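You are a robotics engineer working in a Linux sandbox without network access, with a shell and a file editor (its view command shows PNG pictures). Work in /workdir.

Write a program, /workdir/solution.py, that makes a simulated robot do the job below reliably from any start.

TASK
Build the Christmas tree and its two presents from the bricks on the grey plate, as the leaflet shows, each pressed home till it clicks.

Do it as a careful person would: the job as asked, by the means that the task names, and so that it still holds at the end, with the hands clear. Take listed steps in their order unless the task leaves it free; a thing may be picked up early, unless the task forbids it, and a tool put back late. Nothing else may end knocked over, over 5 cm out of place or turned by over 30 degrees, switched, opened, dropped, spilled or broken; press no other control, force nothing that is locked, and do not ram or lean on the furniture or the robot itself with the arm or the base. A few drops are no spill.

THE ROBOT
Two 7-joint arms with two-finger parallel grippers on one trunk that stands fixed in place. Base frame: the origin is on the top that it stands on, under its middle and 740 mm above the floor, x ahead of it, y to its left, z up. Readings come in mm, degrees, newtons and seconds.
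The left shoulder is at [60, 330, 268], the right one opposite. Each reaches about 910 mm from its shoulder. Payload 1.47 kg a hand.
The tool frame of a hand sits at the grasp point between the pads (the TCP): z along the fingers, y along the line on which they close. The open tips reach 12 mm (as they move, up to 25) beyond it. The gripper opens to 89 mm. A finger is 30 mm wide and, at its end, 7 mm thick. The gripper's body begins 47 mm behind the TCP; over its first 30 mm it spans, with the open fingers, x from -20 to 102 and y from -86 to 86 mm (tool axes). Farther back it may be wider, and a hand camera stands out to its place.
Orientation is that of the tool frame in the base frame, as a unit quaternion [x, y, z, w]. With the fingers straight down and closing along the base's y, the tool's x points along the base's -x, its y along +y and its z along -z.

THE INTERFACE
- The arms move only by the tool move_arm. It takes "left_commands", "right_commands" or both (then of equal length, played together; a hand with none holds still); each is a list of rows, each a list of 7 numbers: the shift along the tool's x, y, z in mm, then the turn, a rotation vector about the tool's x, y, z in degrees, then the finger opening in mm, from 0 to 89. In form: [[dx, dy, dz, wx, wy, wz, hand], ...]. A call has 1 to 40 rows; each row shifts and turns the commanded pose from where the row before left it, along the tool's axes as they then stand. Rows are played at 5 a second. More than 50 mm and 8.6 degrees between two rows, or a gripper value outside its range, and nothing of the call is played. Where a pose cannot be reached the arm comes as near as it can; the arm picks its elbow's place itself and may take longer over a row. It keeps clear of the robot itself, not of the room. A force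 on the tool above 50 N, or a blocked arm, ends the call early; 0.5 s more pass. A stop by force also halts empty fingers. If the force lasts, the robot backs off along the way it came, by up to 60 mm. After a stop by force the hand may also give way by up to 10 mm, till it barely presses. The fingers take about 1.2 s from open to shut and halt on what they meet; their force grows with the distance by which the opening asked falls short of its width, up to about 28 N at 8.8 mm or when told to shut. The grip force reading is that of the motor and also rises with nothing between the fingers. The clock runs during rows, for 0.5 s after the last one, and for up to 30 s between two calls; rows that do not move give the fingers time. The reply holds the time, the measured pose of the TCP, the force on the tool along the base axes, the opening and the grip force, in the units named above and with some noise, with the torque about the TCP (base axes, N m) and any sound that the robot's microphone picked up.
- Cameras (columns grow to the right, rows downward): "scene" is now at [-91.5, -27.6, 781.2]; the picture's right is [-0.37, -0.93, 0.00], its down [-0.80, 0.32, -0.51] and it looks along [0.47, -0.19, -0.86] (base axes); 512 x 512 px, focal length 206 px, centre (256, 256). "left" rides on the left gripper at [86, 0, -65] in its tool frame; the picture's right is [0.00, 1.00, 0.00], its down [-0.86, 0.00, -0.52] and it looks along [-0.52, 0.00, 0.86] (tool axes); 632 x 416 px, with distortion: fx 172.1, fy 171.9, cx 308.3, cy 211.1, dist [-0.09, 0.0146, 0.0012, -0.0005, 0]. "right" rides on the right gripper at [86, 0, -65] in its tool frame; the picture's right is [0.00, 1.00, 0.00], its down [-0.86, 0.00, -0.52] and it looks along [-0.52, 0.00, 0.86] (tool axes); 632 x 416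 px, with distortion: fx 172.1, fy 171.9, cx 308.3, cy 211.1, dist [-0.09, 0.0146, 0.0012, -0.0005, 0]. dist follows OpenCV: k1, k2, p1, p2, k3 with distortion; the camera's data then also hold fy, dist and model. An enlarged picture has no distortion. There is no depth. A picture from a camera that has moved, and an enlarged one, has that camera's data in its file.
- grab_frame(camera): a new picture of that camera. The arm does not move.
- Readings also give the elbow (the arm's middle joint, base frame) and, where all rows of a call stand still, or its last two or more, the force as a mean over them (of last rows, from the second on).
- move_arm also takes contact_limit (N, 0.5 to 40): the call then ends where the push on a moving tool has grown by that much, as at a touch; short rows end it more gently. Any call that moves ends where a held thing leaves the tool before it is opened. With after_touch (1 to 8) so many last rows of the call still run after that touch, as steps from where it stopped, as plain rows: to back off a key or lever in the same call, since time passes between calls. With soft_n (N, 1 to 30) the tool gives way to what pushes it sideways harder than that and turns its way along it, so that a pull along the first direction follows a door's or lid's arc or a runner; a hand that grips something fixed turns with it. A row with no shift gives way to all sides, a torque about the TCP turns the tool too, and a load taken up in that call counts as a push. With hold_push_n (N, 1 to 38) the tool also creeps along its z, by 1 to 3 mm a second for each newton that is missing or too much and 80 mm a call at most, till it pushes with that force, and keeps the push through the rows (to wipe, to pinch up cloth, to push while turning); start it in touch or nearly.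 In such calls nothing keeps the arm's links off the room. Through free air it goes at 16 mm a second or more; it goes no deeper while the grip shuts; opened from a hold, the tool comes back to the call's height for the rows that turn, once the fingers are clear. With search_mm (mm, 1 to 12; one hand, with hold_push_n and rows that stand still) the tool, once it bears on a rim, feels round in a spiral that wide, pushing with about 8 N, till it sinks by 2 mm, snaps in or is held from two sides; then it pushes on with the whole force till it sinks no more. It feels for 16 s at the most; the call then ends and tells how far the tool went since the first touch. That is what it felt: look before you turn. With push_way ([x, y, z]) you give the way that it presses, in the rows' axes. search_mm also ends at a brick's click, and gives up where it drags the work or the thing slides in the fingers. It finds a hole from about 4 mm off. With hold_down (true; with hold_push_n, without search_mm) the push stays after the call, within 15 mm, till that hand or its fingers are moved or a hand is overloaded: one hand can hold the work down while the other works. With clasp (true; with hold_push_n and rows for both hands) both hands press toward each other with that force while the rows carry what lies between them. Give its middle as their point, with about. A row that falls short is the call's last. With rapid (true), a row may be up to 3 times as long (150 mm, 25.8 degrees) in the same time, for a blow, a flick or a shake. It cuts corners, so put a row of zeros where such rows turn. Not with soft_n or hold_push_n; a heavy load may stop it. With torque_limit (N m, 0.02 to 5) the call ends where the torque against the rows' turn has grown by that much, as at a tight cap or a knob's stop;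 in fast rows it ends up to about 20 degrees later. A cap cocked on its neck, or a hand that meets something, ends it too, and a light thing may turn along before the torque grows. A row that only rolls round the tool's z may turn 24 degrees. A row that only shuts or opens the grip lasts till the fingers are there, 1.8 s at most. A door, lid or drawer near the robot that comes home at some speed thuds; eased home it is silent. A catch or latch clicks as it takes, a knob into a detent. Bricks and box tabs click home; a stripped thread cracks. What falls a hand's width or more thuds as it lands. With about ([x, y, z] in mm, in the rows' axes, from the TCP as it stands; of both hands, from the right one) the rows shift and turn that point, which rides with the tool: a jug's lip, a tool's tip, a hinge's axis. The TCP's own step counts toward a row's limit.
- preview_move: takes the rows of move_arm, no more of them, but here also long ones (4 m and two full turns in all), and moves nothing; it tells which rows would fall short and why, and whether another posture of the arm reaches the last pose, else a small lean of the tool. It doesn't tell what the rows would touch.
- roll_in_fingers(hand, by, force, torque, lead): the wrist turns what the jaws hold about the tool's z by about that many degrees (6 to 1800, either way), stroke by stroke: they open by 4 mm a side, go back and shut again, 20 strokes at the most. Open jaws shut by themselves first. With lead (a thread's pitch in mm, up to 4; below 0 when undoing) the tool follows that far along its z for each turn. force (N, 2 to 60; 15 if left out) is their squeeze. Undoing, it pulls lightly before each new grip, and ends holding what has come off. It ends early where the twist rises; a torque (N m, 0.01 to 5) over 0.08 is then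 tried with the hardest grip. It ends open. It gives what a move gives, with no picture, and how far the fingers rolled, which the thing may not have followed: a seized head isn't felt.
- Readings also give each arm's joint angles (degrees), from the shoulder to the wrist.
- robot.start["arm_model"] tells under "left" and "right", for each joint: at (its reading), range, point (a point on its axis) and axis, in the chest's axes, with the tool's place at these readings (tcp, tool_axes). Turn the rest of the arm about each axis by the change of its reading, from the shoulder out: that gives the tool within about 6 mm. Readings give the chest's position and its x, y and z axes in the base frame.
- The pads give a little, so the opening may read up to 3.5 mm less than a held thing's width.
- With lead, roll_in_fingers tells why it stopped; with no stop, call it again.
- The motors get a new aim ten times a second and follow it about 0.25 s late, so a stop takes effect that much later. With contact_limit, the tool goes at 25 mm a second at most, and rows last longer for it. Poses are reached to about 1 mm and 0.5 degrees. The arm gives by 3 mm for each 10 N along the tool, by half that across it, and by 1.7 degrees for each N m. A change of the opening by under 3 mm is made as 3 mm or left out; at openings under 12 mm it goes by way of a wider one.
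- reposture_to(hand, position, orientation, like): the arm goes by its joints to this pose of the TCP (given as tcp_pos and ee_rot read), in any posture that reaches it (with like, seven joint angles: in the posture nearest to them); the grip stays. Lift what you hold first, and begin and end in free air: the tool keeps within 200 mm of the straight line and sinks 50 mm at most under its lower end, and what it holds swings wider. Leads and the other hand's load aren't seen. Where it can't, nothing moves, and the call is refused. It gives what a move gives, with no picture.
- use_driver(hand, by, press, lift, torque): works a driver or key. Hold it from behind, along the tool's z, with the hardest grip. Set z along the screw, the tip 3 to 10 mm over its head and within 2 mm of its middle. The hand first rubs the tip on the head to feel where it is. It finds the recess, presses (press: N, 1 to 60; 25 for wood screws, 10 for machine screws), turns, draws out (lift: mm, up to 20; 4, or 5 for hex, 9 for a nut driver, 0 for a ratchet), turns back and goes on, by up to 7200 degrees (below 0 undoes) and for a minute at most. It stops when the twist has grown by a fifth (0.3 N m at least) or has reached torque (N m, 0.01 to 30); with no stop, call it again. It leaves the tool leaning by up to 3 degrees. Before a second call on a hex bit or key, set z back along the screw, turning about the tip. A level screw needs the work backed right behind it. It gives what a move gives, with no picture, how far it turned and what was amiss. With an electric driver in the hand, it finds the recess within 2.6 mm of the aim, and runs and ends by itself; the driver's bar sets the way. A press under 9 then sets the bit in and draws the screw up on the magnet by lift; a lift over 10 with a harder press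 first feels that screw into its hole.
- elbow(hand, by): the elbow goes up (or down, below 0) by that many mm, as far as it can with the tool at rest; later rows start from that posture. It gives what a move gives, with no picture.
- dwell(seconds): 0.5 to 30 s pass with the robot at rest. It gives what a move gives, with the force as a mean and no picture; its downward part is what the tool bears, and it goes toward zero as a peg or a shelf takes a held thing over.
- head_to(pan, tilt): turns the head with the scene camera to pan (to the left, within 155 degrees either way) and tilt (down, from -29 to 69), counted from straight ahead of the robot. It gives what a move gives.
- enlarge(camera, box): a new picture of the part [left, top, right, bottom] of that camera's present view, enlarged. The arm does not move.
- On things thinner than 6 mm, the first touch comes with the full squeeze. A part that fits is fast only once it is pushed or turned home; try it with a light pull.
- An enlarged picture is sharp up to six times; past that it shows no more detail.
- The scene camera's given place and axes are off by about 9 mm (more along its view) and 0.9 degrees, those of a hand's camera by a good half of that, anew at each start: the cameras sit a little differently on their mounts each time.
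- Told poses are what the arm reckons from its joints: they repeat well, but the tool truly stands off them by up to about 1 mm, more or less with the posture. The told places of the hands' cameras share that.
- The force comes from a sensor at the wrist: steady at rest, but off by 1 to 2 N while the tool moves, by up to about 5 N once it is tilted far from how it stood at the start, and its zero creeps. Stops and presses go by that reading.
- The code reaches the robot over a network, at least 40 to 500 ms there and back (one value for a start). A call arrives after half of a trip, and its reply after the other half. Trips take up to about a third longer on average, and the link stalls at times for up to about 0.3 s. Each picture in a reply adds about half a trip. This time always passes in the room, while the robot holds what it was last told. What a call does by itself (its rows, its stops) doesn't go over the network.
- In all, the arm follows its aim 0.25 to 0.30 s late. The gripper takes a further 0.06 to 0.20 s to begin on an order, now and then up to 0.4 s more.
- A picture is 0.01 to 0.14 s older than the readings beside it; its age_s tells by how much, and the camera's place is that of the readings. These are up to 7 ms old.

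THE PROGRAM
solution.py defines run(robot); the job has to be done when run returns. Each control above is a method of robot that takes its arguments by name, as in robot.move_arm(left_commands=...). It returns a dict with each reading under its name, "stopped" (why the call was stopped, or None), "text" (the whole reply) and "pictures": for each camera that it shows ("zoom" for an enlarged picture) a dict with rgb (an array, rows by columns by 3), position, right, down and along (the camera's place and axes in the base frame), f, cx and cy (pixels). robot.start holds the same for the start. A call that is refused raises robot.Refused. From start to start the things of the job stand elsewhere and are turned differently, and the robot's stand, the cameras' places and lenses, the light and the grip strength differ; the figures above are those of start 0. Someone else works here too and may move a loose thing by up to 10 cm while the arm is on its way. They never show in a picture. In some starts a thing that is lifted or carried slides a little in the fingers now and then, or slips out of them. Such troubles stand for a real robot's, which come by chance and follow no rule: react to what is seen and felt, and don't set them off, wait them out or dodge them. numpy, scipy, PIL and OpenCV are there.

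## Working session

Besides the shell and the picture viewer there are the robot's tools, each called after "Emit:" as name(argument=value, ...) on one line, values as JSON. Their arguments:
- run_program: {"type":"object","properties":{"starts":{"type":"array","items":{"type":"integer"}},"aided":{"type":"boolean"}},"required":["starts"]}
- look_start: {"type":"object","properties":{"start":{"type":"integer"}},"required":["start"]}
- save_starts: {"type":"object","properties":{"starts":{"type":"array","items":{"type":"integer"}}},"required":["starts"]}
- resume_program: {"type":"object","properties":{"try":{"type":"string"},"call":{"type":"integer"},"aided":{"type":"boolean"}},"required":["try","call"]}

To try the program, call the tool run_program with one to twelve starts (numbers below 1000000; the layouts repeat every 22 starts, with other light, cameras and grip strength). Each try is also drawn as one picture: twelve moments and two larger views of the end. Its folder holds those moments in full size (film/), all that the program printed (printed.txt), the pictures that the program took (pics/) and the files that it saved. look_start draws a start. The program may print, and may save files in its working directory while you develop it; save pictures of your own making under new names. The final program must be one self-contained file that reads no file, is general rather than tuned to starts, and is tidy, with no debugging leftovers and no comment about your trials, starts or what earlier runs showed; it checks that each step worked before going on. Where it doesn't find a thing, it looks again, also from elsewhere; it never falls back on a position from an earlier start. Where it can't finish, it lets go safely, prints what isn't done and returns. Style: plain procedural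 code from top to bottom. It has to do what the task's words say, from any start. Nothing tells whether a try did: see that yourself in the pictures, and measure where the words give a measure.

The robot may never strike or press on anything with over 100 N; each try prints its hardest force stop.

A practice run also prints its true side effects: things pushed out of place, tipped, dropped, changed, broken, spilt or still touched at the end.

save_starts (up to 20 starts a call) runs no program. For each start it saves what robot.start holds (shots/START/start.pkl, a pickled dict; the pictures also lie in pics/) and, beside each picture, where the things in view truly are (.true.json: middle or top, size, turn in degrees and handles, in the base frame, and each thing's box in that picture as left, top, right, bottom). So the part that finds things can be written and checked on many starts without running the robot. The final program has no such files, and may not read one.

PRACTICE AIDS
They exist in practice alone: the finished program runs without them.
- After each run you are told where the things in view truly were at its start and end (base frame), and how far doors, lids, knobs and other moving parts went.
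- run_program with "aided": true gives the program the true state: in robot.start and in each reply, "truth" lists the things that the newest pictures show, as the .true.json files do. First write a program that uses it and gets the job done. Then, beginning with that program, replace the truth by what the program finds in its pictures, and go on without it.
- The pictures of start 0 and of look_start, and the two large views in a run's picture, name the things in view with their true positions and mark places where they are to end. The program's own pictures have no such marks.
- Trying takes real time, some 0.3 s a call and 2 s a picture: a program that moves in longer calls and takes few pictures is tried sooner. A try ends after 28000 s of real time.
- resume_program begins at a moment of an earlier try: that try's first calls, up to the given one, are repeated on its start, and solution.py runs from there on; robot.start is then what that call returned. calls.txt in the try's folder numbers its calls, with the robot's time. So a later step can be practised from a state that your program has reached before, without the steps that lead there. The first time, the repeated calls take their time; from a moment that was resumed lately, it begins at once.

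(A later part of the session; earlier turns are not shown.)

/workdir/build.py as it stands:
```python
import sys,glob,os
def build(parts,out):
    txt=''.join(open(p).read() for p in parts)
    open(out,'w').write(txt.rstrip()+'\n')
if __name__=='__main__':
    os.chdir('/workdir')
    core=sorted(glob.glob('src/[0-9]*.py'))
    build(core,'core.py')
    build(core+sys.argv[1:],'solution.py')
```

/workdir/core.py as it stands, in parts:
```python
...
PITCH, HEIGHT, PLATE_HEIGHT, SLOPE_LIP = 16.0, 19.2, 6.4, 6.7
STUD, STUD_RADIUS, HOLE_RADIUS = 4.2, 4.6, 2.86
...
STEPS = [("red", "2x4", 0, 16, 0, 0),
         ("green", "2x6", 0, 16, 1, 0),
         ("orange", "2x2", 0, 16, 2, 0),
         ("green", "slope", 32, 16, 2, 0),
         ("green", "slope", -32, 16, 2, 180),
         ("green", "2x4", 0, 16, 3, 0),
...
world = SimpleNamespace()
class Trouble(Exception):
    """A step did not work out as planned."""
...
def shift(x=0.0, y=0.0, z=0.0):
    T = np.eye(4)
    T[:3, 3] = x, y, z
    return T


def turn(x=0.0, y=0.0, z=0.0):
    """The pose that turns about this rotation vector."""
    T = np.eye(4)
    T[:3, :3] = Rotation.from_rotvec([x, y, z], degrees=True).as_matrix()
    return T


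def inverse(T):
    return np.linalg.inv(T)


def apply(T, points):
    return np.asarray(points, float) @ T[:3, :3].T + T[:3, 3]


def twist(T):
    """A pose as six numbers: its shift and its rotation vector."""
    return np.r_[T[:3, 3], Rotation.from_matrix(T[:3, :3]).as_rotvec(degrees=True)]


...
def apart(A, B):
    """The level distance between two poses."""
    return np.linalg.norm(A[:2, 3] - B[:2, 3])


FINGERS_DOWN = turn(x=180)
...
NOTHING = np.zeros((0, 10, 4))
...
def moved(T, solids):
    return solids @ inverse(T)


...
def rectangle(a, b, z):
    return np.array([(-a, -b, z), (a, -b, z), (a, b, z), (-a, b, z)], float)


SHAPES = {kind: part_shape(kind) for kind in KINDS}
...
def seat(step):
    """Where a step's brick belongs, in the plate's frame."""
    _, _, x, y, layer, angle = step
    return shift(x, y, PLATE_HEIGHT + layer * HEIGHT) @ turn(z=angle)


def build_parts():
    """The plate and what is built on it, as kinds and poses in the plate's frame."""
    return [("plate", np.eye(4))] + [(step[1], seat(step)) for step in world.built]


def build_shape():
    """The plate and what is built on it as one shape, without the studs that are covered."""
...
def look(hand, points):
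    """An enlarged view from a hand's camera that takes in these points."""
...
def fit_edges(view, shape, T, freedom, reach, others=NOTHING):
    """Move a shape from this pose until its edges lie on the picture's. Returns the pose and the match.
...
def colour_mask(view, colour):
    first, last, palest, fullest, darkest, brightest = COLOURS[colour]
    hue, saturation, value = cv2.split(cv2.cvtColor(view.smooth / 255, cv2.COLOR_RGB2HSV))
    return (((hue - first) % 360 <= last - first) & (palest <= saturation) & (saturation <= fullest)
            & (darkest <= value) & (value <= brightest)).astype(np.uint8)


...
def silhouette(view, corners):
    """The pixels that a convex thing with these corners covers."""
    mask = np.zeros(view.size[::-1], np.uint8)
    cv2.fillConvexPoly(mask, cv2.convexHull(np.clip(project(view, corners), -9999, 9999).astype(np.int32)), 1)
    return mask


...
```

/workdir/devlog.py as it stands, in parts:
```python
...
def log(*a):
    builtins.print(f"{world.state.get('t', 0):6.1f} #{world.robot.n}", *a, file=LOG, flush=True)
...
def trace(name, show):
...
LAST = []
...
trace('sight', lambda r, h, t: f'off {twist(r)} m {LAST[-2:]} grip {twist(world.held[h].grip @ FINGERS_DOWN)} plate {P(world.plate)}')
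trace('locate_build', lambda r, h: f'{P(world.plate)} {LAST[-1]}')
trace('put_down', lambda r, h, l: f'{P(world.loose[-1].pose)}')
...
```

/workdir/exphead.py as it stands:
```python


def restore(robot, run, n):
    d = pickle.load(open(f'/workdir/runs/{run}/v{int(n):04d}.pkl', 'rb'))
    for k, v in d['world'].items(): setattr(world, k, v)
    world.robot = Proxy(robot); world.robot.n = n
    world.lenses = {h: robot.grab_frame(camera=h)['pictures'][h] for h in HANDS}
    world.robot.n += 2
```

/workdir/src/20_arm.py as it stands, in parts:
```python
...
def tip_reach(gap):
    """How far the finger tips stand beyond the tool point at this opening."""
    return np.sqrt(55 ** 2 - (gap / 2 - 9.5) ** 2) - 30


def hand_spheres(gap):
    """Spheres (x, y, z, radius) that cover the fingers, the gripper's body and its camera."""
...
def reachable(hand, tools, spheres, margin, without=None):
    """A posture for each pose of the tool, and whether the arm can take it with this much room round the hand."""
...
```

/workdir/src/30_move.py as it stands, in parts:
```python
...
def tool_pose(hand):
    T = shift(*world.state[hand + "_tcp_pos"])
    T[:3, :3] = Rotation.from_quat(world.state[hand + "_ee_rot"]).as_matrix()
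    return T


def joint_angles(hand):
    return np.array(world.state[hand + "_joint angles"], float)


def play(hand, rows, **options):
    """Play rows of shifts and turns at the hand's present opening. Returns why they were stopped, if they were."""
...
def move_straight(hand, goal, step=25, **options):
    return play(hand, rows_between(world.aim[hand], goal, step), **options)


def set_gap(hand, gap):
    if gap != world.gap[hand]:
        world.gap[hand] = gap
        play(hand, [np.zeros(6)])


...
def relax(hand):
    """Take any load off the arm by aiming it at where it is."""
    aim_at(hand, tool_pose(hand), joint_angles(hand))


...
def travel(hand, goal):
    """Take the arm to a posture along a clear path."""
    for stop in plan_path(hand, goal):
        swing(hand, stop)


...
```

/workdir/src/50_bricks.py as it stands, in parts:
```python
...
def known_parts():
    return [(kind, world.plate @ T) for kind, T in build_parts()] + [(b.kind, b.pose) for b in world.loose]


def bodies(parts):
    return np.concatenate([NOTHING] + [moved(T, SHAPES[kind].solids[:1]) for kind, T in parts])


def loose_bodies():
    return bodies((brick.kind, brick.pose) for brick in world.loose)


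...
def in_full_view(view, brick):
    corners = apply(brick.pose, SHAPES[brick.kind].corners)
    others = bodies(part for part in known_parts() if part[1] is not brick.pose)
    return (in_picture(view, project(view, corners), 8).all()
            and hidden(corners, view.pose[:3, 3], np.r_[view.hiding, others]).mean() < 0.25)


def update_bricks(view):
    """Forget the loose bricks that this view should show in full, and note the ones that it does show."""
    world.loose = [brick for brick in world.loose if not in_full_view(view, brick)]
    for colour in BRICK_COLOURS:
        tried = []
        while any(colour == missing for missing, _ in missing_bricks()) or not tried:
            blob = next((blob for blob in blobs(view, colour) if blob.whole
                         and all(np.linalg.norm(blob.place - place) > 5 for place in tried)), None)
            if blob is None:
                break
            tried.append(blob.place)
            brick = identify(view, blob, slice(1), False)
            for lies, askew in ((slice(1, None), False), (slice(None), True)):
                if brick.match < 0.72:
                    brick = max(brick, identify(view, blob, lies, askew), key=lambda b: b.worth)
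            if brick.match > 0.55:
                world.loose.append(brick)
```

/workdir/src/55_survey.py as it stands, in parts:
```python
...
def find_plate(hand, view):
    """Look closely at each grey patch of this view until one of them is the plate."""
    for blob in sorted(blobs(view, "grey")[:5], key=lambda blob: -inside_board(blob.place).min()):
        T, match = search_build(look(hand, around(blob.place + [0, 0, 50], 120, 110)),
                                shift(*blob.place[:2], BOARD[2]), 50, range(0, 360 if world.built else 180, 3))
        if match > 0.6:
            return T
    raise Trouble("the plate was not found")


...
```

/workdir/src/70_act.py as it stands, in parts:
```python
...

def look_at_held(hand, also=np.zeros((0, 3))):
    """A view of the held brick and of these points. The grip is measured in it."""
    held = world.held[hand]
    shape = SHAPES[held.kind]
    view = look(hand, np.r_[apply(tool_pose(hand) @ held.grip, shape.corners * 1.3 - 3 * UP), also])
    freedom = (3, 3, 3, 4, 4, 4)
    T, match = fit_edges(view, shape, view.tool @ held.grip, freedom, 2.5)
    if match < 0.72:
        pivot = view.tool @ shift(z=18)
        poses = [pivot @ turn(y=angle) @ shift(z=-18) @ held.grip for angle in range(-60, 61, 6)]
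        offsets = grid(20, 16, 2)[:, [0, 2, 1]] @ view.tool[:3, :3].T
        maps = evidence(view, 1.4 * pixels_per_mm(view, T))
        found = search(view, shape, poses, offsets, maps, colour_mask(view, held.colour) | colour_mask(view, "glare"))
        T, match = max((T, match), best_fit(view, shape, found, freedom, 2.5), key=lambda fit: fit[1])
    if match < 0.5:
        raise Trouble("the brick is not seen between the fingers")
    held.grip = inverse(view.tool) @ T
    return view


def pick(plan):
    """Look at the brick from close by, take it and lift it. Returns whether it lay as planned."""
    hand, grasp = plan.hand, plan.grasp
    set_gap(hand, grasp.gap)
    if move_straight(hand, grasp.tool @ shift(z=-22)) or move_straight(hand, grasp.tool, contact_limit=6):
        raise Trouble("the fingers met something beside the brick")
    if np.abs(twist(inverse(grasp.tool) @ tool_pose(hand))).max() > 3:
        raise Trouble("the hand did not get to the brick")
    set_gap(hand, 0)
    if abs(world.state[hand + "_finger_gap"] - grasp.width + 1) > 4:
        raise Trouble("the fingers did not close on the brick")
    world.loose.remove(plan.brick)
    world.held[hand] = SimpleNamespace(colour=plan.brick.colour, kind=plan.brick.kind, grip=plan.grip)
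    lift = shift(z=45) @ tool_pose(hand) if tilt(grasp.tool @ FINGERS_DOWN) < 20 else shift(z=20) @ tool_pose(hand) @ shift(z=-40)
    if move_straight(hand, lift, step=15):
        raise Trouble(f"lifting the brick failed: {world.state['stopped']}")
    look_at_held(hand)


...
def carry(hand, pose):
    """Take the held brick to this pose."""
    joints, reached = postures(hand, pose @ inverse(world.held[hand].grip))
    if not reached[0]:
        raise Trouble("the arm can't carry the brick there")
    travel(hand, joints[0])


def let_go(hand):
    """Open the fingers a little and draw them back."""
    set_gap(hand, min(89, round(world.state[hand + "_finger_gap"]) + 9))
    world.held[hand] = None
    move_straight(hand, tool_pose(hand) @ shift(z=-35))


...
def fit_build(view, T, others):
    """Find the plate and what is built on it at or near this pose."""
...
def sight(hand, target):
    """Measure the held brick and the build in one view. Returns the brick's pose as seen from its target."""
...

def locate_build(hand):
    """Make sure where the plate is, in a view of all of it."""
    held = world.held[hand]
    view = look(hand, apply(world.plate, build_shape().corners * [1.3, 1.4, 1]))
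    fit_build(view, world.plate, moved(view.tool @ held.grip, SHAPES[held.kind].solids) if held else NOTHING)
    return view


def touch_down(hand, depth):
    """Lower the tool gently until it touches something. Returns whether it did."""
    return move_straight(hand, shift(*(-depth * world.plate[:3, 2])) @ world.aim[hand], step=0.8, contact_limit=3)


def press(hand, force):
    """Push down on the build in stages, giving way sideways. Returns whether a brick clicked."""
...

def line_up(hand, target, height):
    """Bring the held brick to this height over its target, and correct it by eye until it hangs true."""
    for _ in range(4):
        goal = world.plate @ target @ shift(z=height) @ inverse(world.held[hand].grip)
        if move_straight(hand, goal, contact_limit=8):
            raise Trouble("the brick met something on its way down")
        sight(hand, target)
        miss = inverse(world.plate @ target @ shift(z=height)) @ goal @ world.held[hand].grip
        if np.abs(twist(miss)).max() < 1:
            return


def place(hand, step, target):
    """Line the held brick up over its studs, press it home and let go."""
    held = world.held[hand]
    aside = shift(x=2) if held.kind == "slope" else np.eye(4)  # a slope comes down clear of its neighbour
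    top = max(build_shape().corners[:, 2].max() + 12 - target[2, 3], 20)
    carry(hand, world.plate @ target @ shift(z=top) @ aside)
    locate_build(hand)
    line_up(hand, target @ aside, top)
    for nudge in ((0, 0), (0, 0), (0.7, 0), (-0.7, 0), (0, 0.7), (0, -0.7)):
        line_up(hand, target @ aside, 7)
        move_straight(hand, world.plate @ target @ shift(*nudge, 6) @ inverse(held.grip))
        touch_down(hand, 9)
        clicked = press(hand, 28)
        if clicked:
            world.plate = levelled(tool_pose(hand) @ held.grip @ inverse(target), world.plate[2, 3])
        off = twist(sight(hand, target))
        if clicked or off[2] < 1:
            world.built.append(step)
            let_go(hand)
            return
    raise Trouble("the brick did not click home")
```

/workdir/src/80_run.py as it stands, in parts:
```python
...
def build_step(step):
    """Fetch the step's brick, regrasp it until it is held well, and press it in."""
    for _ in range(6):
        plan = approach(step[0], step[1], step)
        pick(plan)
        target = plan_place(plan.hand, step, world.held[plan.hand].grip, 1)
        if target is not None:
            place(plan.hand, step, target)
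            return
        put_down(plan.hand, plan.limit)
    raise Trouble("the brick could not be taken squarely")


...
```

```bash
cd /workdir && grep -v "identify\|find_again" runs/019_start7/log.txt | sed -n 18,75p | cut -c1-210; echo; grep "sight\|press\|touch_down\|DONE" runs/019_start6/log.txt | cut -c1-210
```

```text
  85.8 #54 look_at_held [ 0.02  0.14 32.47  0.11  0.07 -0.21] 0.87 gap 31.5 (0.0s)
  87.3 #56 locate_build [ 481.8 -205.5    9.9    0.1    0.2] 0.86 (0.1s)
  88.3 #58 sight off [-0.01  0.25 19.64 -0.18 -0.27  0.3 ] m [0.87, 0.89] grip [-0.15  0.18 32.52  0.1   0.07 -0.26] plate [ 481.6 -205.5    9.8    0.1    0.3] (0.1s)
  89.6 #60 sight off [-0.18 -0.25  7.06 -0.03  0.15 -0.18] m [0.87, 0.9] grip [ 0.02  0.2  32.43  0.04  0.14 -0.26] plate [ 482.  -205.3    9.8   -0.     0.2] (0.1s)
  92.4 #62 touch_down True [-0.07  0.04  3.76 -0.03  0.15 -0.07] (0.0s)
  96.8 #65     move_arm {'hold_push_n': 23.8} stopped: None heard: click {} [[1.0, 0.0, 22.4]]
 102.0 #67 press 28 click True grip force 27.9 (0.0s)
 102.0 #68 sight off [-0.51 -0.07 -0.23  0.01  0.19  0.11] m [0.86, 0.9] grip [-0.15  0.26 32.13 -0.31 -0.48 -0.44] plate [ 482.2 -205.2    9.8   -0.1    0.2] (0.1s)
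 104.2 #70 build_step DONE ('red', '2x4') (11.4s)
 104.2 #70 plan_pick right green 2x6 [ 649.4 -267.6    9.9 -178.8    0.4] grip [   0.      0.     32.63   -0.      0.   -180.  ] gap 48 cost 0.0 q [ 6. 31.  0. 96.  0. 53.  5.] (0.1s)
 106.8 #73 plan_pick right green 2x6 [ 649.3 -269.9    9.8    1.2    0.1] grip [ 0.    0.   32.63 -0.   -0.   -0.  ] gap 48 cost 0.0 q [ 6. 31.  0. 96.  0. 53.  4.] (0.1s)
 113.8 #78 look_at_held [-0.31  0.13 33.09  0.17 -0.29 -0.38] 0.86 gap 31.5 (0.1s)
 115.4 #80 locate_build [ 482.5 -205.     9.8   -0.2    0.2] 0.87 (0.1s)
 116.4 #82 sight off [ 0.25  0.16 19.63  0.12  0.12 -0.16] m [0.88, 0.91] grip [-0.51  0.12 33.22  0.22 -0.38 -0.37] plate [ 482.4 -204.9    9.8   -0.2    0.3] (0.1s)
 117.7 #84 sight off [ 0.48  0.24  7.06  0.1   0.13 -0.14] m [0.85, 0.88] grip [-0.49  0.12 33.21  0.19 -0.37 -0.41] plate [ 482.3 -205.3    9.8   -0.1    0.2] (0.1s)
 120.6 #86 touch_down True [ 0.41  0.63  3.96  0.1   0.25 -0.14] (0.0s)
 130.2 #91 press 28 click False grip force 27.9 (0.0s)
 130.2 #92 sight off [-0.59 -0.08  3.22  0.7   0.39  0.06] m [0.86, 0.88] grip [-0.43  0.17 33.03  0.14  0.19 -0.46] plate [ 483.1 -204.6    9.9   -0.1    0.3] (0.1s)
 131.2 #94 sight off [-0.6  -0.01  3.15  0.66  0.31  0.06] m [0.86, 0.87] grip [-0.42  0.16 33.02  0.17  0.19 -0.45] plate [ 484.  -204.8   13.4   -0.1    0.4] (0.1s)
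 132.2 #96 sight off [-0.57 -0.02  3.17  0.68  0.3   0.04] m [0.86, 0.86] grip [-0.42  0.14 33.02  0.17  0.21 -0.43] plate [ 484.7 -205.6   17.6   -0.2    1. ] (0.1s)
 133.1 #98 sight off [-0.58 -0.02  3.15  0.66  0.29  0.04] m [0.86, 0.86] grip [-0.41  0.14 33.01  0.17  0.22 -0.43] plate [ 485.1 -206.    21.2   -0.1    1.7] (0.1s)
 134.2 #100 sight off [-0.59  0.01  3.13  0.67  0.28  0.05] m [0.86, 0.87] grip [-0.4   0.14 33.01  0.21  0.22 -0.43] plate [ 485.9 -206.    25.    -0.1    2.5] (0.1s)
 138.1 #102 touch_down False [-0.12  0.21 -2.56  0.1   0.16  0.05] (0.0s)
 141.1 #104 press 28 click False grip force 27.8 (0.0s)
 141.1 #105 search_build [ 482.4 -197.1   23.4   -1.1    2.5] 0.26 (0.4s)
 141.1 #105 sight TROUBLE the plate is not where it was
 141.1 #105 build_step TROUBLE the plate is not where it was
 141.1 #105 PRINT With the green 2x6 brick: the plate is not where it was.
 145.4 #108 look_at_held [-0.33  0.15 32.94  0.18  0.25 -0.46] 0.84 gap 31.5 (0.1s)
 149.2 #111 put_down [ 721.8 -201.7   10.     0.     0. ] (0.4s)
 153.3 #116 search_build [ 721.4 -216.6   14.5   -0.1    0.4] 0.56 (2.2s)
 153.3 #117 search_build [  84.8 -331.1    6.6   99.6    3.5] 0.13 (2.1s)
 153.3 #118 search_build [ -28.5   18.5   13.7 -166.     1.4] 0.18 (2.0s)
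 153.3 #119 search_build [ 13.4 -12.2  12.4 150.6   2.7] 0.15 (2.0s)
 153.3 #120 search_build None 0.00 (0.2s)
 153.3 #120 PRINT While looking around: the plate was not found.
 165.0 #124 search_build [ 720.5 -214.2   14.3    0.1    0.4] 0.58 (2.0s)
 165.0 #125 search_build [  72.6 -334.6   -7.7   79.1    1.4] 0.11 (2.1s)
 165.0 #126 search_build [  26.7   -8.9    7.8 -131.3    3.9] 0.16 (1.6s)
 165.0 #127 search_build [-132.9  116.     6.7 -179.     0.8] 0.13 (1.1s)
 165.0 #127 PRINT While looking around: the plate was not found.
 175.4 #131 search_build [ 723.  -216.8   11.9   -0.1    0.1] 0.58 (2.3s)
 175.4 #132 search_build [  95.7 -349.    12.7   26.5    0.1] 0.22 (1.3s)
 175.4 #133 search_build [531.2  81.7  12.3 -83.    7.8] 0.20 (2.1s)
 175.4 #134 search_build [-43.7   3.9   6.8 177.3   1.2] 0.15 (1.9s)
 175.4 #135 search_build [ -83.    32.9   11.6 -177.6    3. ] 0.21 (2.0s)
 175.4 #135 PRINT While looking around: the plate was not found.
 188.2 #139 search_build [ 720.6 -216.3   14.4   -0.     0.1] 0.62 (2.2s)
 188.2 #147 survey 11 missing {} (43.0s)
 188.2 #147 plan_pick right green 2x6 [ 724.1 -197.1   38.6   -0.3    1.4] grip [ 0.    0.   32.63  0.   -0.    0.  ] gap 48 cost 0.0 q [11. 46.  0. 66.  0. 66. 11.] (3.1s)
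 211.2 #150 build_step TROUBLE no green 2x6 brick is in sight
 211.2 #150 PRINT With the green 2x6 brick: no green 2x6 brick is in sight.
 221.9 #155 search_build [ 721.  -215.6   12.8    0.1    0.3] 0.55 (2.1s)
 221.9 #156 search_build [  96.4 -328.9   20.4  -64.2    3.1] 0.13 (2.0s)
 221.9 #157 search_build [  8.7 -11.2  11.1 150.    2.4] 0.16 (1.9s)
 221.9 #157 PRINT While looking around: the plate was not found.
 230.6 #161 search_build [ 719.9 -214.    14.4    0.1    0.3] 0.58 (1.9s)
 230.6 #162 search_build [  73.5 -336.4    1.3   79.1    1.4] 0.10 (1.9s)

  93.0 #62 sight off [-0.21 -0.57 20.18  0.19 -0.27 -0.08] m [0.77, 0.91] grip [-0.47  0.17 32.99 -0.37  0.23  0.05] plate [518.1 204.8   9.9 179.6   0.2] (0.1s)
  94.3 #64 sight off [-0.27  0.11  7.8   0.17 -0.06 -0.01] m [0.78, 0.91] grip [-0.45  0.17 32.94 -0.4   0.01  0.01] plate [518.2 205.    9.9 179.5   0.2] (0.1s)
  97.4 #66 touch_down True [  0.27  -0.23   3.4    0.1    0.27 179.99] (0.0s)
 107.0 #71 press 28 click True grip force 27.9 (0.0s)
 107.0 #72 sight off [-0.72 -0.02 -0.37 -0.05  0.08 -0.01] m [0.75, 0.91] grip [-0.77  0.15 32.92 -0.3  -0.34  0.03] plate [518.5 205.2   9.9 179.5   0.1] (0.1s)
 109.3 #74 build_step DONE ('red', '2x4') (10.5s)
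 123.6 #86 sight off [-0.09  0.38 19.49 -0.03  0.18  0.05] m [0.84, 0.9] grip [-1.04  0.18 33.03 -0.51 -0.12  0.11] plate [518.6 205.    9.8 179.5   0.2] (0.1s)
 124.9 #88 sight off [-0.42  0.1   7.14 -0.07  0.12  0.03] m [0.84, 0.9] grip [-1.02  0.2  32.96 -0.54 -0.09  0.1 ] plate [518.7 205.2  10.1 179.5   0.1] (0.1s)
 128.1 #90 touch_down True [   0.48   -0.01    3.04    0.37    0.11 -179.97] (0.0s)
 137.6 #95 press 28 click True grip force 27.8 (0.0s)
 137.6 #96 sight off [-0.62  0.01 -0.24 -0.25  0.4  -0.05] m [0.84, 0.9] grip [-1.2   0.18 32.65 -0.51 -1.11  0.11] plate [518.8 205.    9.9 179.6   0.1] (0.1s)
 139.9 #98 build_step DONE ('green', '2x6') (2.9s)
 151.8 #110 sight off [ 0.15 -0.42 20.4  -0.13  0.14  0.06] m [0.72, 0.87] grip [ -0.94   0.27  33.22  -1.51   0.17 -89.69] plate [518.9 204.6   9.8 179.5   0.3] (0.1s)
 153.1 #112 sight off [-0.47  0.31  6.28 -0.24  0.27  0.25] m [0.73, 0.89] grip [ -0.91   0.33  33.25  -1.74   0.17 -89.86] plate [519.  204.9   9.7 179.5   0.2] (0.1s)
 156.2 #114 touch_down True [  0.35  -0.02   3.09  -0.15  -0.14 -90.1 ] (0.0s)
 165.7 #119 press 28 click True grip force 28.2 (0.0s)
 165.7 #120 sight off [ 0.02  0.77 -0.53 -0.32  0.02 -0.18] m [0.71, 0.87] grip [ -1.04   0.26  33.3   -1.59   0.21 -89.74] plate [519.2 205.1   9.9 179.5   0.2] (0.2s)
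 168.2 #122 build_step DONE ('orange', '2x2') (1.7s)
```

```bash
cd /workdir && grep "heard" runs/019_start6/log.txt | cut -c1-210; sed -i 's/    world.loose.remove(plan.brick)/    world.loose = [brick for brick in world.loose if brick is not plan.brick]/' src/70_act.py; cat > exp.py <<'EOF'
def run(robot):
    restore(robot, '019_start7', 84)
    hand = 'right'
    target = seat(STEPS[1])
    held = world.held[hand]
    if (world.plate @ target)[:3,0] @ (tool_pose(hand) @ held.grip)[:3,0] < 0: target = target @ turn(z=180)
    world.state = robot.start; world.aim[hand] = tool_pose(hand)
    def rel(): return twist(inverse(world.plate @ target) @ tool_pose(hand) @ held.grip)
    def F(): return world.state[hand + '_ft_force'], world.state[hand + '_moment']
    sight(hand, target)
    for n in (4, 8, 12, 16, 20, 24, 28, 31, 34):
        play(hand, np.zeros((8, 6)), hold_push_n=n, soft_n=1)
        log('PUSH', n, rel(), F(), world.state.get('heard'))
        sight(hand, target)
        if world.state.get('heard'): break
    relax(hand)
    sight(hand, target)
EOF
python3 build.py devlog.py exphead.py exp.py
```

```text
 101.8 #69     move_arm {'hold_push_n': 23.8} stopped: None heard: click {} [[-1.2, 0.8, 24.2]]
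 132.4 #93     move_arm {'hold_push_n': 23.8} stopped: None heard: click {} [[-0.6, 1.2, 23.6]]
 158.3 #116     move_arm {'hold_push_n': 16.8} stopped: None heard: click {} [[0.1, 0.3, 15.6]]
```

Emit:
resume_program(try="019_start7", call=86)

```text
start 7: the program ran to its end; ended at 143 s after 23 calls; force stops 0; side effects: brick tree is still touched; picture: runs/020_start7/film.png
truly, at the start (base frame, mm): grey base plate middle [482.0, -206.0, 15.0], turned 0.0 degrees; red two-by-four brick middle [217.0, -332.0, 22.0], turned -178.0 degrees; green two-by-six brick middle [649.0, -271.0, 22.0], turned 1.0 degrees; orange two-by-two brick middle [333.0, -134.0, 22.0], turned 176.0 degrees; green two-by-two sloped brick middle [369.0, -223.0, 22.0], turned 152.0 degrees; green two-by-two sloped brick middle [265.0, -133.0, 22.0], turned -178.0 degrees; green two-by-four brick middle [750.0, -346.0, 22.0], turned 164.0 degrees; green two-by-two sloped brick middle [615.0, -198.0, 22.0], turned -3.0 degrees; green two-by-two sloped brick middle [613.0, -131.0, 22.0], turned -178.0 degrees; green two-by-two brick middle [171.0, -207.0, 22.0], turned 87.0 degrees; yellow round brick middle [121.0, -161.0, 12.0], turned 178.0 degrees; blue two-by-two brick middle [669.0, -339.0, 22.0], turned -64.0 degrees; red two-by-two brick middle [306.0, -267.0, 22.0], turned 93.0 degrees; brick tree leaflet middle [379.0, 119.0, 133.0], turned -8.0 degrees; brick board middle [480.0, -205.0, 5.0], turned 0.0 degrees
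truly, at the end (base frame, mm): grey base plate middle [482.0, -205.0, 15.0], turned -1.0 degrees; green two-by-six brick middle [484.0, -189.0, 51.0], turned -1.0 degrees; orange two-by-two brick middle [333.0, -134.0, 22.0], turned 176.0 degrees; green two-by-two sloped brick middle [369.0, -223.0, 22.0], turned 152.0 degrees; green two-by-two sloped brick middle [265.0, -133.0, 22.0], turned -178.0 degrees; green two-by-four brick middle [750.0, -346.0, 22.0], turned 164.0 degrees; green two-by-two sloped brick middle [615.0, -198.0, 22.0], turned -3.0 degrees; green two-by-two sloped brick middle [613.0, -131.0, 22.0], turned -178.0 degrees; green two-by-two brick middle [171.0, -207.0, 22.0], turned 87.0 degrees; yellow round brick middle [121.0, -161.0, 12.0], turned 178.0 degrees; blue two-by-two brick middle [669.0, -339.0, 22.0], turned -64.0 degrees; red two-by-two brick middle [306.0, -267.0, 22.0], turned 93.0 degrees; brick board middle [480.0, -205.0, 5.0], turned 0.0 degrees; brick tree leaflet middle [379.0, 119.0, 133.0], turned -8.0 degrees
```

```bash
cd /workdir && cat runs/020_start7/log.txt | cut -c1-200 | grep -v "^right\|^chest"
```

```text
 120.6 #87 sight off [ 0.17  0.19  3.72  0.04  0.19 -0.12] m [0.87, 0.86] grip [-0.55  0.16 33.25  0.15 -0.39 -0.41] plate [ 482.3 -205.1    9.8   -0.1    0.3] (0.1s)
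 123.2 #88 PUSH 4 [ 0.37  0.26  3.72  0.15  0.19 -0.01] ([-0.5, 0.7, 3.6], [0.05, 0.15, -0.02]) None
 123.2 #89 sight off [ 0.41  0.24  3.73  0.18  0.25 -0.11] m [0.87, 0.87] grip [-0.51  0.18 33.24  0.13 -0.37 -0.41] plate [ 482.4 -205.1    9.8   -0.1    0.2] (0.1s)
 125.6 #90 PUSH 8 [ 0.71  0.24  3.73  0.18  0.25 -0.11] ([0.6, -0.8, 6.8], [0.02, 0.07, 0.0]) None
 125.6 #91 sight off [ 0.51  0.32  3.66  0.09  0.29 -0.01] m [0.86, 0.87] grip [-0.59  0.16 33.28  0.13 -0.44 -0.42] plate [ 482.5 -205.1    9.8   -0.1    0.3] (0.1s)
 127.9 #92 PUSH 12 [0.51 0.39 3.66 0.21 0.29 0.11] ([-1.4, -0.7, 12.5], [0.08, 0.16, -0.01]) None
 127.9 #93 sight off [0.5  0.34 3.62 0.2  0.3  0.02] m [0.86, 0.87] grip [-0.6   0.16 33.28  0.13 -0.45 -0.42] plate [ 482.5 -205.     9.8   -0.1    0.3] (0.1s)
 130.3 #94 PUSH 16 [0.5  0.4  3.52 0.31 0.3  0.02] ([-1.0, -0.4, 15.2], [0.08, 0.05, -0.03]) None
 130.3 #95 sight off [0.54 0.36 3.63 0.37 0.27 0.07] m [0.87, 0.88] grip [-0.55  0.15 33.25  0.16 -0.44 -0.42] plate [ 482.5 -205.     9.7   -0.1    0.3] (0.1s)
 132.7 #96 PUSH 20 [0.54 0.33 3.63 0.48 0.27 0.07] ([0.8, -0.9, 19.3], [0.05, 0.2, 0.01]) None
 132.7 #97 sight off [0.53 0.35 3.63 0.39 0.26 0.08] m [0.87, 0.87] grip [-0.56  0.16 33.25  0.15 -0.45 -0.43] plate [ 482.5 -205.     9.7   -0.1    0.4] (0.1s)
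 135.1 #98 PUSH 24 [0.67 0.29 3.63 0.28 0.03 0.08] ([-1.9, -0.4, 25.2], [0.04, 0.19, -0.03]) None
 135.1 #99 sight off [0.55 0.32 3.62 0.5  0.28 0.07] m [0.86, 0.87] grip [-0.62  0.15 33.19  0.18 -0.64 -0.42] plate [ 482.6 -205.1    9.8   -0.1    0.2] (0.1s)
 137.4 #100 PUSH 28 [ 0.65  0.39  3.42  0.61 -0.06  0.07] ([0.3, -0.7, 27.1], [0.03, 0.12, -0.02]) None
 137.4 #101 sight off [0.6  0.28 3.67 0.58 0.3  0.05] m [0.85, 0.87] grip [-0.67  0.15 33.02  0.15 -1.05 -0.43] plate [ 482.5 -205.     9.8   -0.1    0.2] (0.1s)
 139.8 #102 PUSH 31 [ 0.87  0.18  3.07  0.58 -0.16  0.05] ([0.3, -0.5, 31.5], [0.04, 0.01, -0.02]) None
 139.8 #103 sight off [0.6  0.27 3.64 0.66 0.29 0.07] m [0.86, 0.88] grip [-0.75  0.16 32.45  0.18 -1.46 -0.45] plate [ 482.7 -205.1    9.8   -0.1    0.2] (0.1s)
 142.1 #104 PUSH 34 [0.71 0.43 0.74 0.77 0.29 0.07] ([-0.6, -0.8, 33.6], [0.03, 0.06, -0.02]) None
 142.1 #105 sight off [0.6  0.23 3.65 0.71 0.28 0.08] m [0.87, 0.88] grip [-0.71  0.19 29.46  0.2  -1.4  -0.47] plate [ 482.9 -205.     9.8   -0.1    0.2] (0.1s)
 143.1 #107 sight off [0.47 0.2  3.66 0.86 0.25 0.11] m [0.87, 0.87] grip [-0.69  0.15 29.33  0.31 -1.39 -0.45] plate [ 482.9 -205.     9.9   -0.1    0.2] (0.1s)
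```

```bash
cd /workdir && python3 - <<'EOF'
s=open('src/70_act.py').read()
s=s.replace("    held.grip = inverse(view.tool) @ T\n","    held.grip = LOOKS_SMALLER @ inverse(view.tool) @ T\n")
s=s.replace('''def look_at_held''','''LOOKS_SMALLER = shift(0.55, 0, -0.3)  # with its rounded edges, a held brick seems to be farther from the camera


def look_at_held''',1)
a=s.index('def line_up')
s=s[:a]+'''def line_up(hand, target, height):
    """Bring the held brick to this height over its target, and correct it by eye until it hangs true."""
    for _ in range(4):
        goal = world.plate @ target @ shift(z=height) @ inverse(world.held[hand].grip)
        if move_straight(hand, goal, contact_limit=8):
            raise Trouble("the brick met something on its way down")
        sight(hand, target)
        miss = inverse(world.plate @ target @ shift(z=height)) @ goal @ world.held[hand].grip
        if np.abs(twist(miss)).max() < 1:
            return


def press_held(hand, target, aside):
    """Find the studs with the held brick and press it onto them. Returns whether it clicked home."""
    held, caught = world.held[hand], False
    for nudge in ((0, 0), (0, 0), (0.6, 0), (-0.6, 0), (0, 0.6), (0, -0.6), (1.2, 0), (-1.2, 0)):
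        if not caught:
            line_up(hand, target @ aside, 7)
            move_straight(hand, world.plate @ target @ shift(*nudge, 6) @ inverse(held.grip))
        touch_down(hand, 9)
        if press(hand, 28):
            world.plate = tool_pose(hand) @ held.grip @ inverse(target)
            return sight(hand, target)[2, 3] < 1.2
        if sight(hand, target)[2, 3] < 2.9 or caught:
            return False
        move_straight(hand, shift(z=3) @ tool_pose(hand))
        caught = sight(hand, target)[2, 3] < STUD + 0.6  # the plate has come along
    raise Trouble("the brick does not go onto its studs")


def place(hand, step, target):
    """Take the held brick to its target, press it on and let go of it. Returns whether it clicked home."""
    held = world.held[hand]
    aside = shift(x=2) if held.kind == "slope" else np.eye(4)  # a slope comes down clear of its neighbour
    top = max(build_shape().corners[:, 2].max() + 12 - target[2, 3], 20)
    carry(hand, world.plate @ target @ shift(z=top) @ aside)
    locate_build(hand)
    line_up(hand, target @ aside, top)
    line_up(hand, target @ aside, 7)
    try:
        return press_held(hand, target, aside)
    finally:
        let_go(hand)


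def height_over_seat(view, step):
    """How high this step's brick sits over its seat in this view, or None if it is not there."""
    colour, shape, T = step[0], SHAPES[step[1]], world.plate @ seat(step)
    others = np.r_[bodies((kind, world.plate @ at) for kind, at in build_parts()), loose_bodies()]
    fits = [fit_edges(view, shape, T @ shift(z=z), (0.3, 0.3, 2, 2, 2, 1), 1.2, others) for z in (0, 3)]
    seen, match = max(fits, key=lambda fit: fit[1])
    off = inverse(T) @ seen
    covered = silhouette(view, apply(seen, shape.corners)) > 0
    if match > 0.6 and apart(off, np.eye(4)) < 1.5 and colour_mask(view, colour)[covered].mean() > 0.3:
        return apply(off, rectangle(*shape.half, 0))[:, 2].max()
    return None


def press_from_above(hand, step):
    """Press a brick that sits on its studs home with the finger tips. Returns whether it clicked."""
    tips = np.array([world.plate @ seat(step) @ shift(z=HEIGHT + 2 * STUD + 5) @ turn(z=angle) @ FINGERS_DOWN
                     for angle in (0, 180)])
    tools = tips @ shift(z=-tip_reach(9))
    joints, fine = reachable(hand, shift(z=20) @ tools, hand_spheres(44), 3)
    if not fine.any():
        raise Trouble("the finger tips can't get on top of the brick")
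    best = np.argmin(np.where(fine, np.abs(joints - joint_angles(hand)).max(1), np.inf))
    travel(hand, joints[best])
    set_gap(hand, 9)
    move_straight(hand, tools[best], contact_limit=6)
    touch_down(hand, 13)
    clicked = press(hand, 38)
    move_straight(hand, shift(z=25) @ tools[best])
    set_gap(hand, 44)
    return clicked


def finish(hand, step, clicked):
    """Check that a brick which was let go is home, and press it again if it is not."""
    for _ in range(3):
        height = height_over_seat(locate_build(hand, step), step)
        if clicked and (height is None or height < 2) or height is not None and height < 1:
            world.built.append(step)
            return
        if height is None:
            break
        clicked = press_from_above(hand, step)
    raise Trouble("the brick is not home")
'''
s=s.replace('''def locate_build(hand):
    """Make sure where the plate is, in a view of all of it."""
    held = world.held[hand]
    view = look(hand, apply(world.plate, build_shape().corners * [1.3, 1.4, 1]))
    fit_build(view, world.plate, moved(view.tool @ held.grip, SHAPES[held.kind].solids) if held else NOTHING)
    return view
''','''def locate_build(hand, step):
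    """Make sure where the plate is, in a view of all of it, with the step's brick in the hand or on its seat."""
    held, shape = world.held[hand], SHAPES[step[1]]
    corners = np.r_[build_shape().corners * [1.3, 1.4, 1], apply(seat(step), shape.corners * 1.4)]
    view = look(hand, apply(world.plate, corners))
    brick = view.tool @ held.grip if held else world.plate @ seat(step) @ shift(z=1)
    fit_build(view, world.plate, np.r_[moved(brick, shape.solids), loose_bodies()])
    return view
''').replace("    locate_build(hand)\n","    locate_build(hand, step)\n")
open('src/70_act.py','w').write(s)

s=open('src/80_run.py').read()
s=s.replace('''            place(plan.hand, step, target)
''','''            finish(plan.hand, step, place(plan.hand, step, target))
''')
open('src/80_run.py','w').write(s)

s=open('src/50_bricks.py').read()
s=s.replace('''    """Forget the loose bricks that this view should show in full, and note the ones that it does show."""
    world.loose = [brick for brick in world.loose if not in_full_view(view, brick)]
''','''    """Follow the loose bricks that this view should show in full, or forget them, and note any new ones."""
    for brick in [brick for brick in world.loose if in_full_view(view, brick)]:
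        world.loose = [other for other in world.loose if other is not brick]
        brick.pose, match = fit_edges(view, SHAPES[brick.kind], brick.pose, (4, 4, 2, 4, 4, 4), 3, bodies(known_parts()))
        if match > 0.76:
            world.loose.append(brick)
''')
open('src/50_bricks.py','w').write(s)
s=open('src/55_survey.py').read()
s=s.replace('''        if match > 0.6:
            return T
    raise Trouble("the plate was not found")''','''        if match > 0.5:
            return T
    raise Trouble("the plate was not found")''')
open('src/55_survey.py','w').write(s)
s=open('devlog.py').read()
s=s.replace("trace('locate_build', lambda r, h:","trace('height_over_seat', lambda r, v, s: f'{r} {LAST[-2:]}')\ntrace('press_held', lambda r, *a: f'{r}')\ntrace('press_from_above', lambda r, *a: f'{r}')\ntrace('locate_build', lambda r, h, s:")
open('devlog.py','w').write(s)
EOF
python3 build.py devlog.py
```

```text
(no output)
```

Emit:
run_program(starts=[7,6])

```text
start 7: the program ran to its end; ended at 180 s after 150 calls; force stops 0; side effects: brick tree is still touched; picture: runs/021_start7/film.png
truly, at the start (base frame, mm): grey base plate middle [482.0, -206.0, 15.0], turned 0.0 degrees; red two-by-four brick middle [217.0, -332.0, 22.0], turned -178.0 degrees; green two-by-six brick middle [649.0, -271.0, 22.0], turned 1.0 degrees; orange two-by-two brick middle [333.0, -134.0, 22.0], turned 176.0 degrees; green two-by-two sloped brick middle [369.0, -223.0, 22.0], turned 152.0 degrees; green two-by-two sloped brick middle [265.0, -133.0, 22.0], turned -178.0 degrees; green two-by-four brick middle [750.0, -346.0, 22.0], turned 164.0 degrees; green two-by-two sloped brick middle [615.0, -198.0, 22.0], turned -3.0 degrees; green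 two-by-two sloped brick middle [613.0, -131.0, 22.0], turned -178.0 degrees; green two-by-two brick middle [171.0, -207.0, 22.0], turned 87.0 degrees; yellow round brick middle [121.0, -161.0, 12.0], turned 178.0 degrees; blue two-by-two brick middle [669.0, -339.0, 22.0], turned -64.0 degrees; red two-by-two brick middle [306.0, -267.0, 22.0], turned 93.0 degrees; brick tree leaflet middle [379.0, 119.0, 133.0], turned -8.0 degrees; brick board middle [480.0, -205.0, 5.0], turned 0.0 degrees
truly, at the end (base frame, mm): grey base plate middle [458.0, -205.0, 15.0], turned 2.0 degrees; red two-by-four brick middle [458.0, -189.0, 28.0], turned -178.0 degrees; green two-by-six brick middle [458.0, -189.0, 47.0], turned 2.0 degrees; orange two-by-two brick middle [458.0, -189.0, 67.0], turned -178.0 degrees; green two-by-two sloped brick middle [469.0, -189.0, 120.0], turned 1.0 degrees; green two-by-two sloped brick middle [265.0, -133.0, 22.0], turned -178.0 degrees; green two-by-four brick middle [750.0, -346.0, 22.0], turned 164.0 degrees; green two-by-two sloped brick middle [615.0, -198.0, 22.0], turned -3.0 degrees; green two-by-two sloped brick middle [613.0, -131.0, 22.0], turned -178.0 degrees; green two-by-two brick middle [171.0, -207.0, 22.0], turned 87.0 degrees; yellow round brick middle [121.0, -161.0, 12.0], turned 178.0 degrees; blue two-by-two brick middle [669.0, -339.0, 22.0], turned -64.0 degrees; red two-by-two brick middle [306.0, -267.0, 22.0], turned 93.0 degrees; brick board middle [480.0, -205.0, 5.0], turned 0.0 degrees; brick tree leaflet middle [379.0, 119.0, 133.0], turned -8.0 degrees
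With the green slope brick: the brick is not seen between the fingers.
Stopping: there is no place to put the brick down.
Not built in: the green slope brick.
Not built in: the green slope brick.
Not built in: the green 2x4 brick.
Not built in: the green slope brick.
Not built in: the green slope brick.
Not built in: the green 2x2 brick.
Not built in: the yellow round brick.
Not built in: the red 2x2 brick.
Not built in: the blue 2x2 brick.

start 6: the program ran to its end; ended at 201 s after 169 calls; force stops 0; side effects: brick tree is still touched; picture: runs/021_start6/film.png
truly, at the start (base frame, mm): grey base plate middle [518.0, 206.0, 15.0], turned 180.0 degrees; red two-by-four brick middle [902.0, 242.0, 12.0], turned -165.0 degrees; green two-by-six brick middle [351.0, 271.0, 22.0], turned -179.0 degrees; orange two-by-two brick middle [669.0, 94.0, 22.0], turned 69.0 degrees; green two-by-two sloped brick middle [732.0, 194.0, 22.0], turned -116.0 degrees; green two-by-two sloped brick middle [735.0, 133.0, 22.0], turned 2.0 degrees; green two-by-four brick middle [312.0, 340.0, 22.0], turned -121.0 degrees; green two-by-two sloped brick middle [385.0, 198.0, 22.0], turned 177.0 degrees; green two-by-two sloped brick middle [387.0, 131.0, 22.0], turned 2.0 degrees; green two-by-two brick middle [825.0, 208.0, 22.0], turned 53.0 degrees; yellow round brick middle [768.0, 332.0, 22.0], turned 22.0 degrees; blue two-by-two brick middle [218.0, 243.0, 22.0], turned 42.0 degrees; red two-by-two brick middle [639.0, 210.0, 22.0], turned 6.0 degrees; brick tree leaflet middle [634.0, -103.0, 133.0], turned -180.0 degrees; brick board middle [520.0, 205.0, 5.0], turned 180.0 degrees
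truly, at the end (base frame, mm): grey base plate middle [519.0, 205.0, 15.0], turned 180.0 degrees; red two-by-four brick middle [519.0, 189.0, 28.0], turned 180.0 degrees; green two-by-six brick middle [519.0, 189.0, 47.0], turned 180.0 degrees; orange two-by-two brick middle [519.0, 189.0, 67.0], turned 90.0 degrees; green two-by-two sloped brick middle [732.0, 194.0, 22.0], turned -116.0 degrees; green two-by-two sloped brick middle [735.0, 133.0, 22.0], turned 2.0 degrees; green two-by-four brick middle [312.0, 340.0, 22.0], turned -121.0 degrees; green two-by-two sloped brick middle [493.0, 190.0, 128.0], turned 180.0 degrees; green two-by-two sloped brick middle [388.0, 131.0, 22.0], turned 2.0 degrees; green two-by-two brick middle [825.0, 208.0, 22.0], turned 53.0 degrees; yellow round brick middle [768.0, 332.0, 22.0], turned 22.0 degrees; blue two-by-two brick middle [218.0, 243.0, 22.0], turned 42.0 degrees; red two-by-two brick middle [639.0, 210.0, 22.0], turned 6.0 degrees; brick board middle [520.0, 205.0, 5.0], turned -180.0 degrees; brick tree leaflet middle [634.0, -103.0, 133.0], turned -180.0 degrees
With the green slope brick: lifting the brick failed: stopped in row 3 (left hand): the held thing left the tool; the commanded pose is now the measured one.
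With the green slope brick: the brick met something on its way down.
Stopping: there is no place to put the brick down.
Not built in: the green slope brick.
Not built in: the green slope brick.
Not built in: the green 2x4 brick.
Not built in: the green slope brick.
Not built in: the green slope brick.
Not built in: the green 2x2 brick.
Not built in: the yellow round brick.
Not built in: the red 2x2 brick.
Not built in: the blue 2x2 brick.
```

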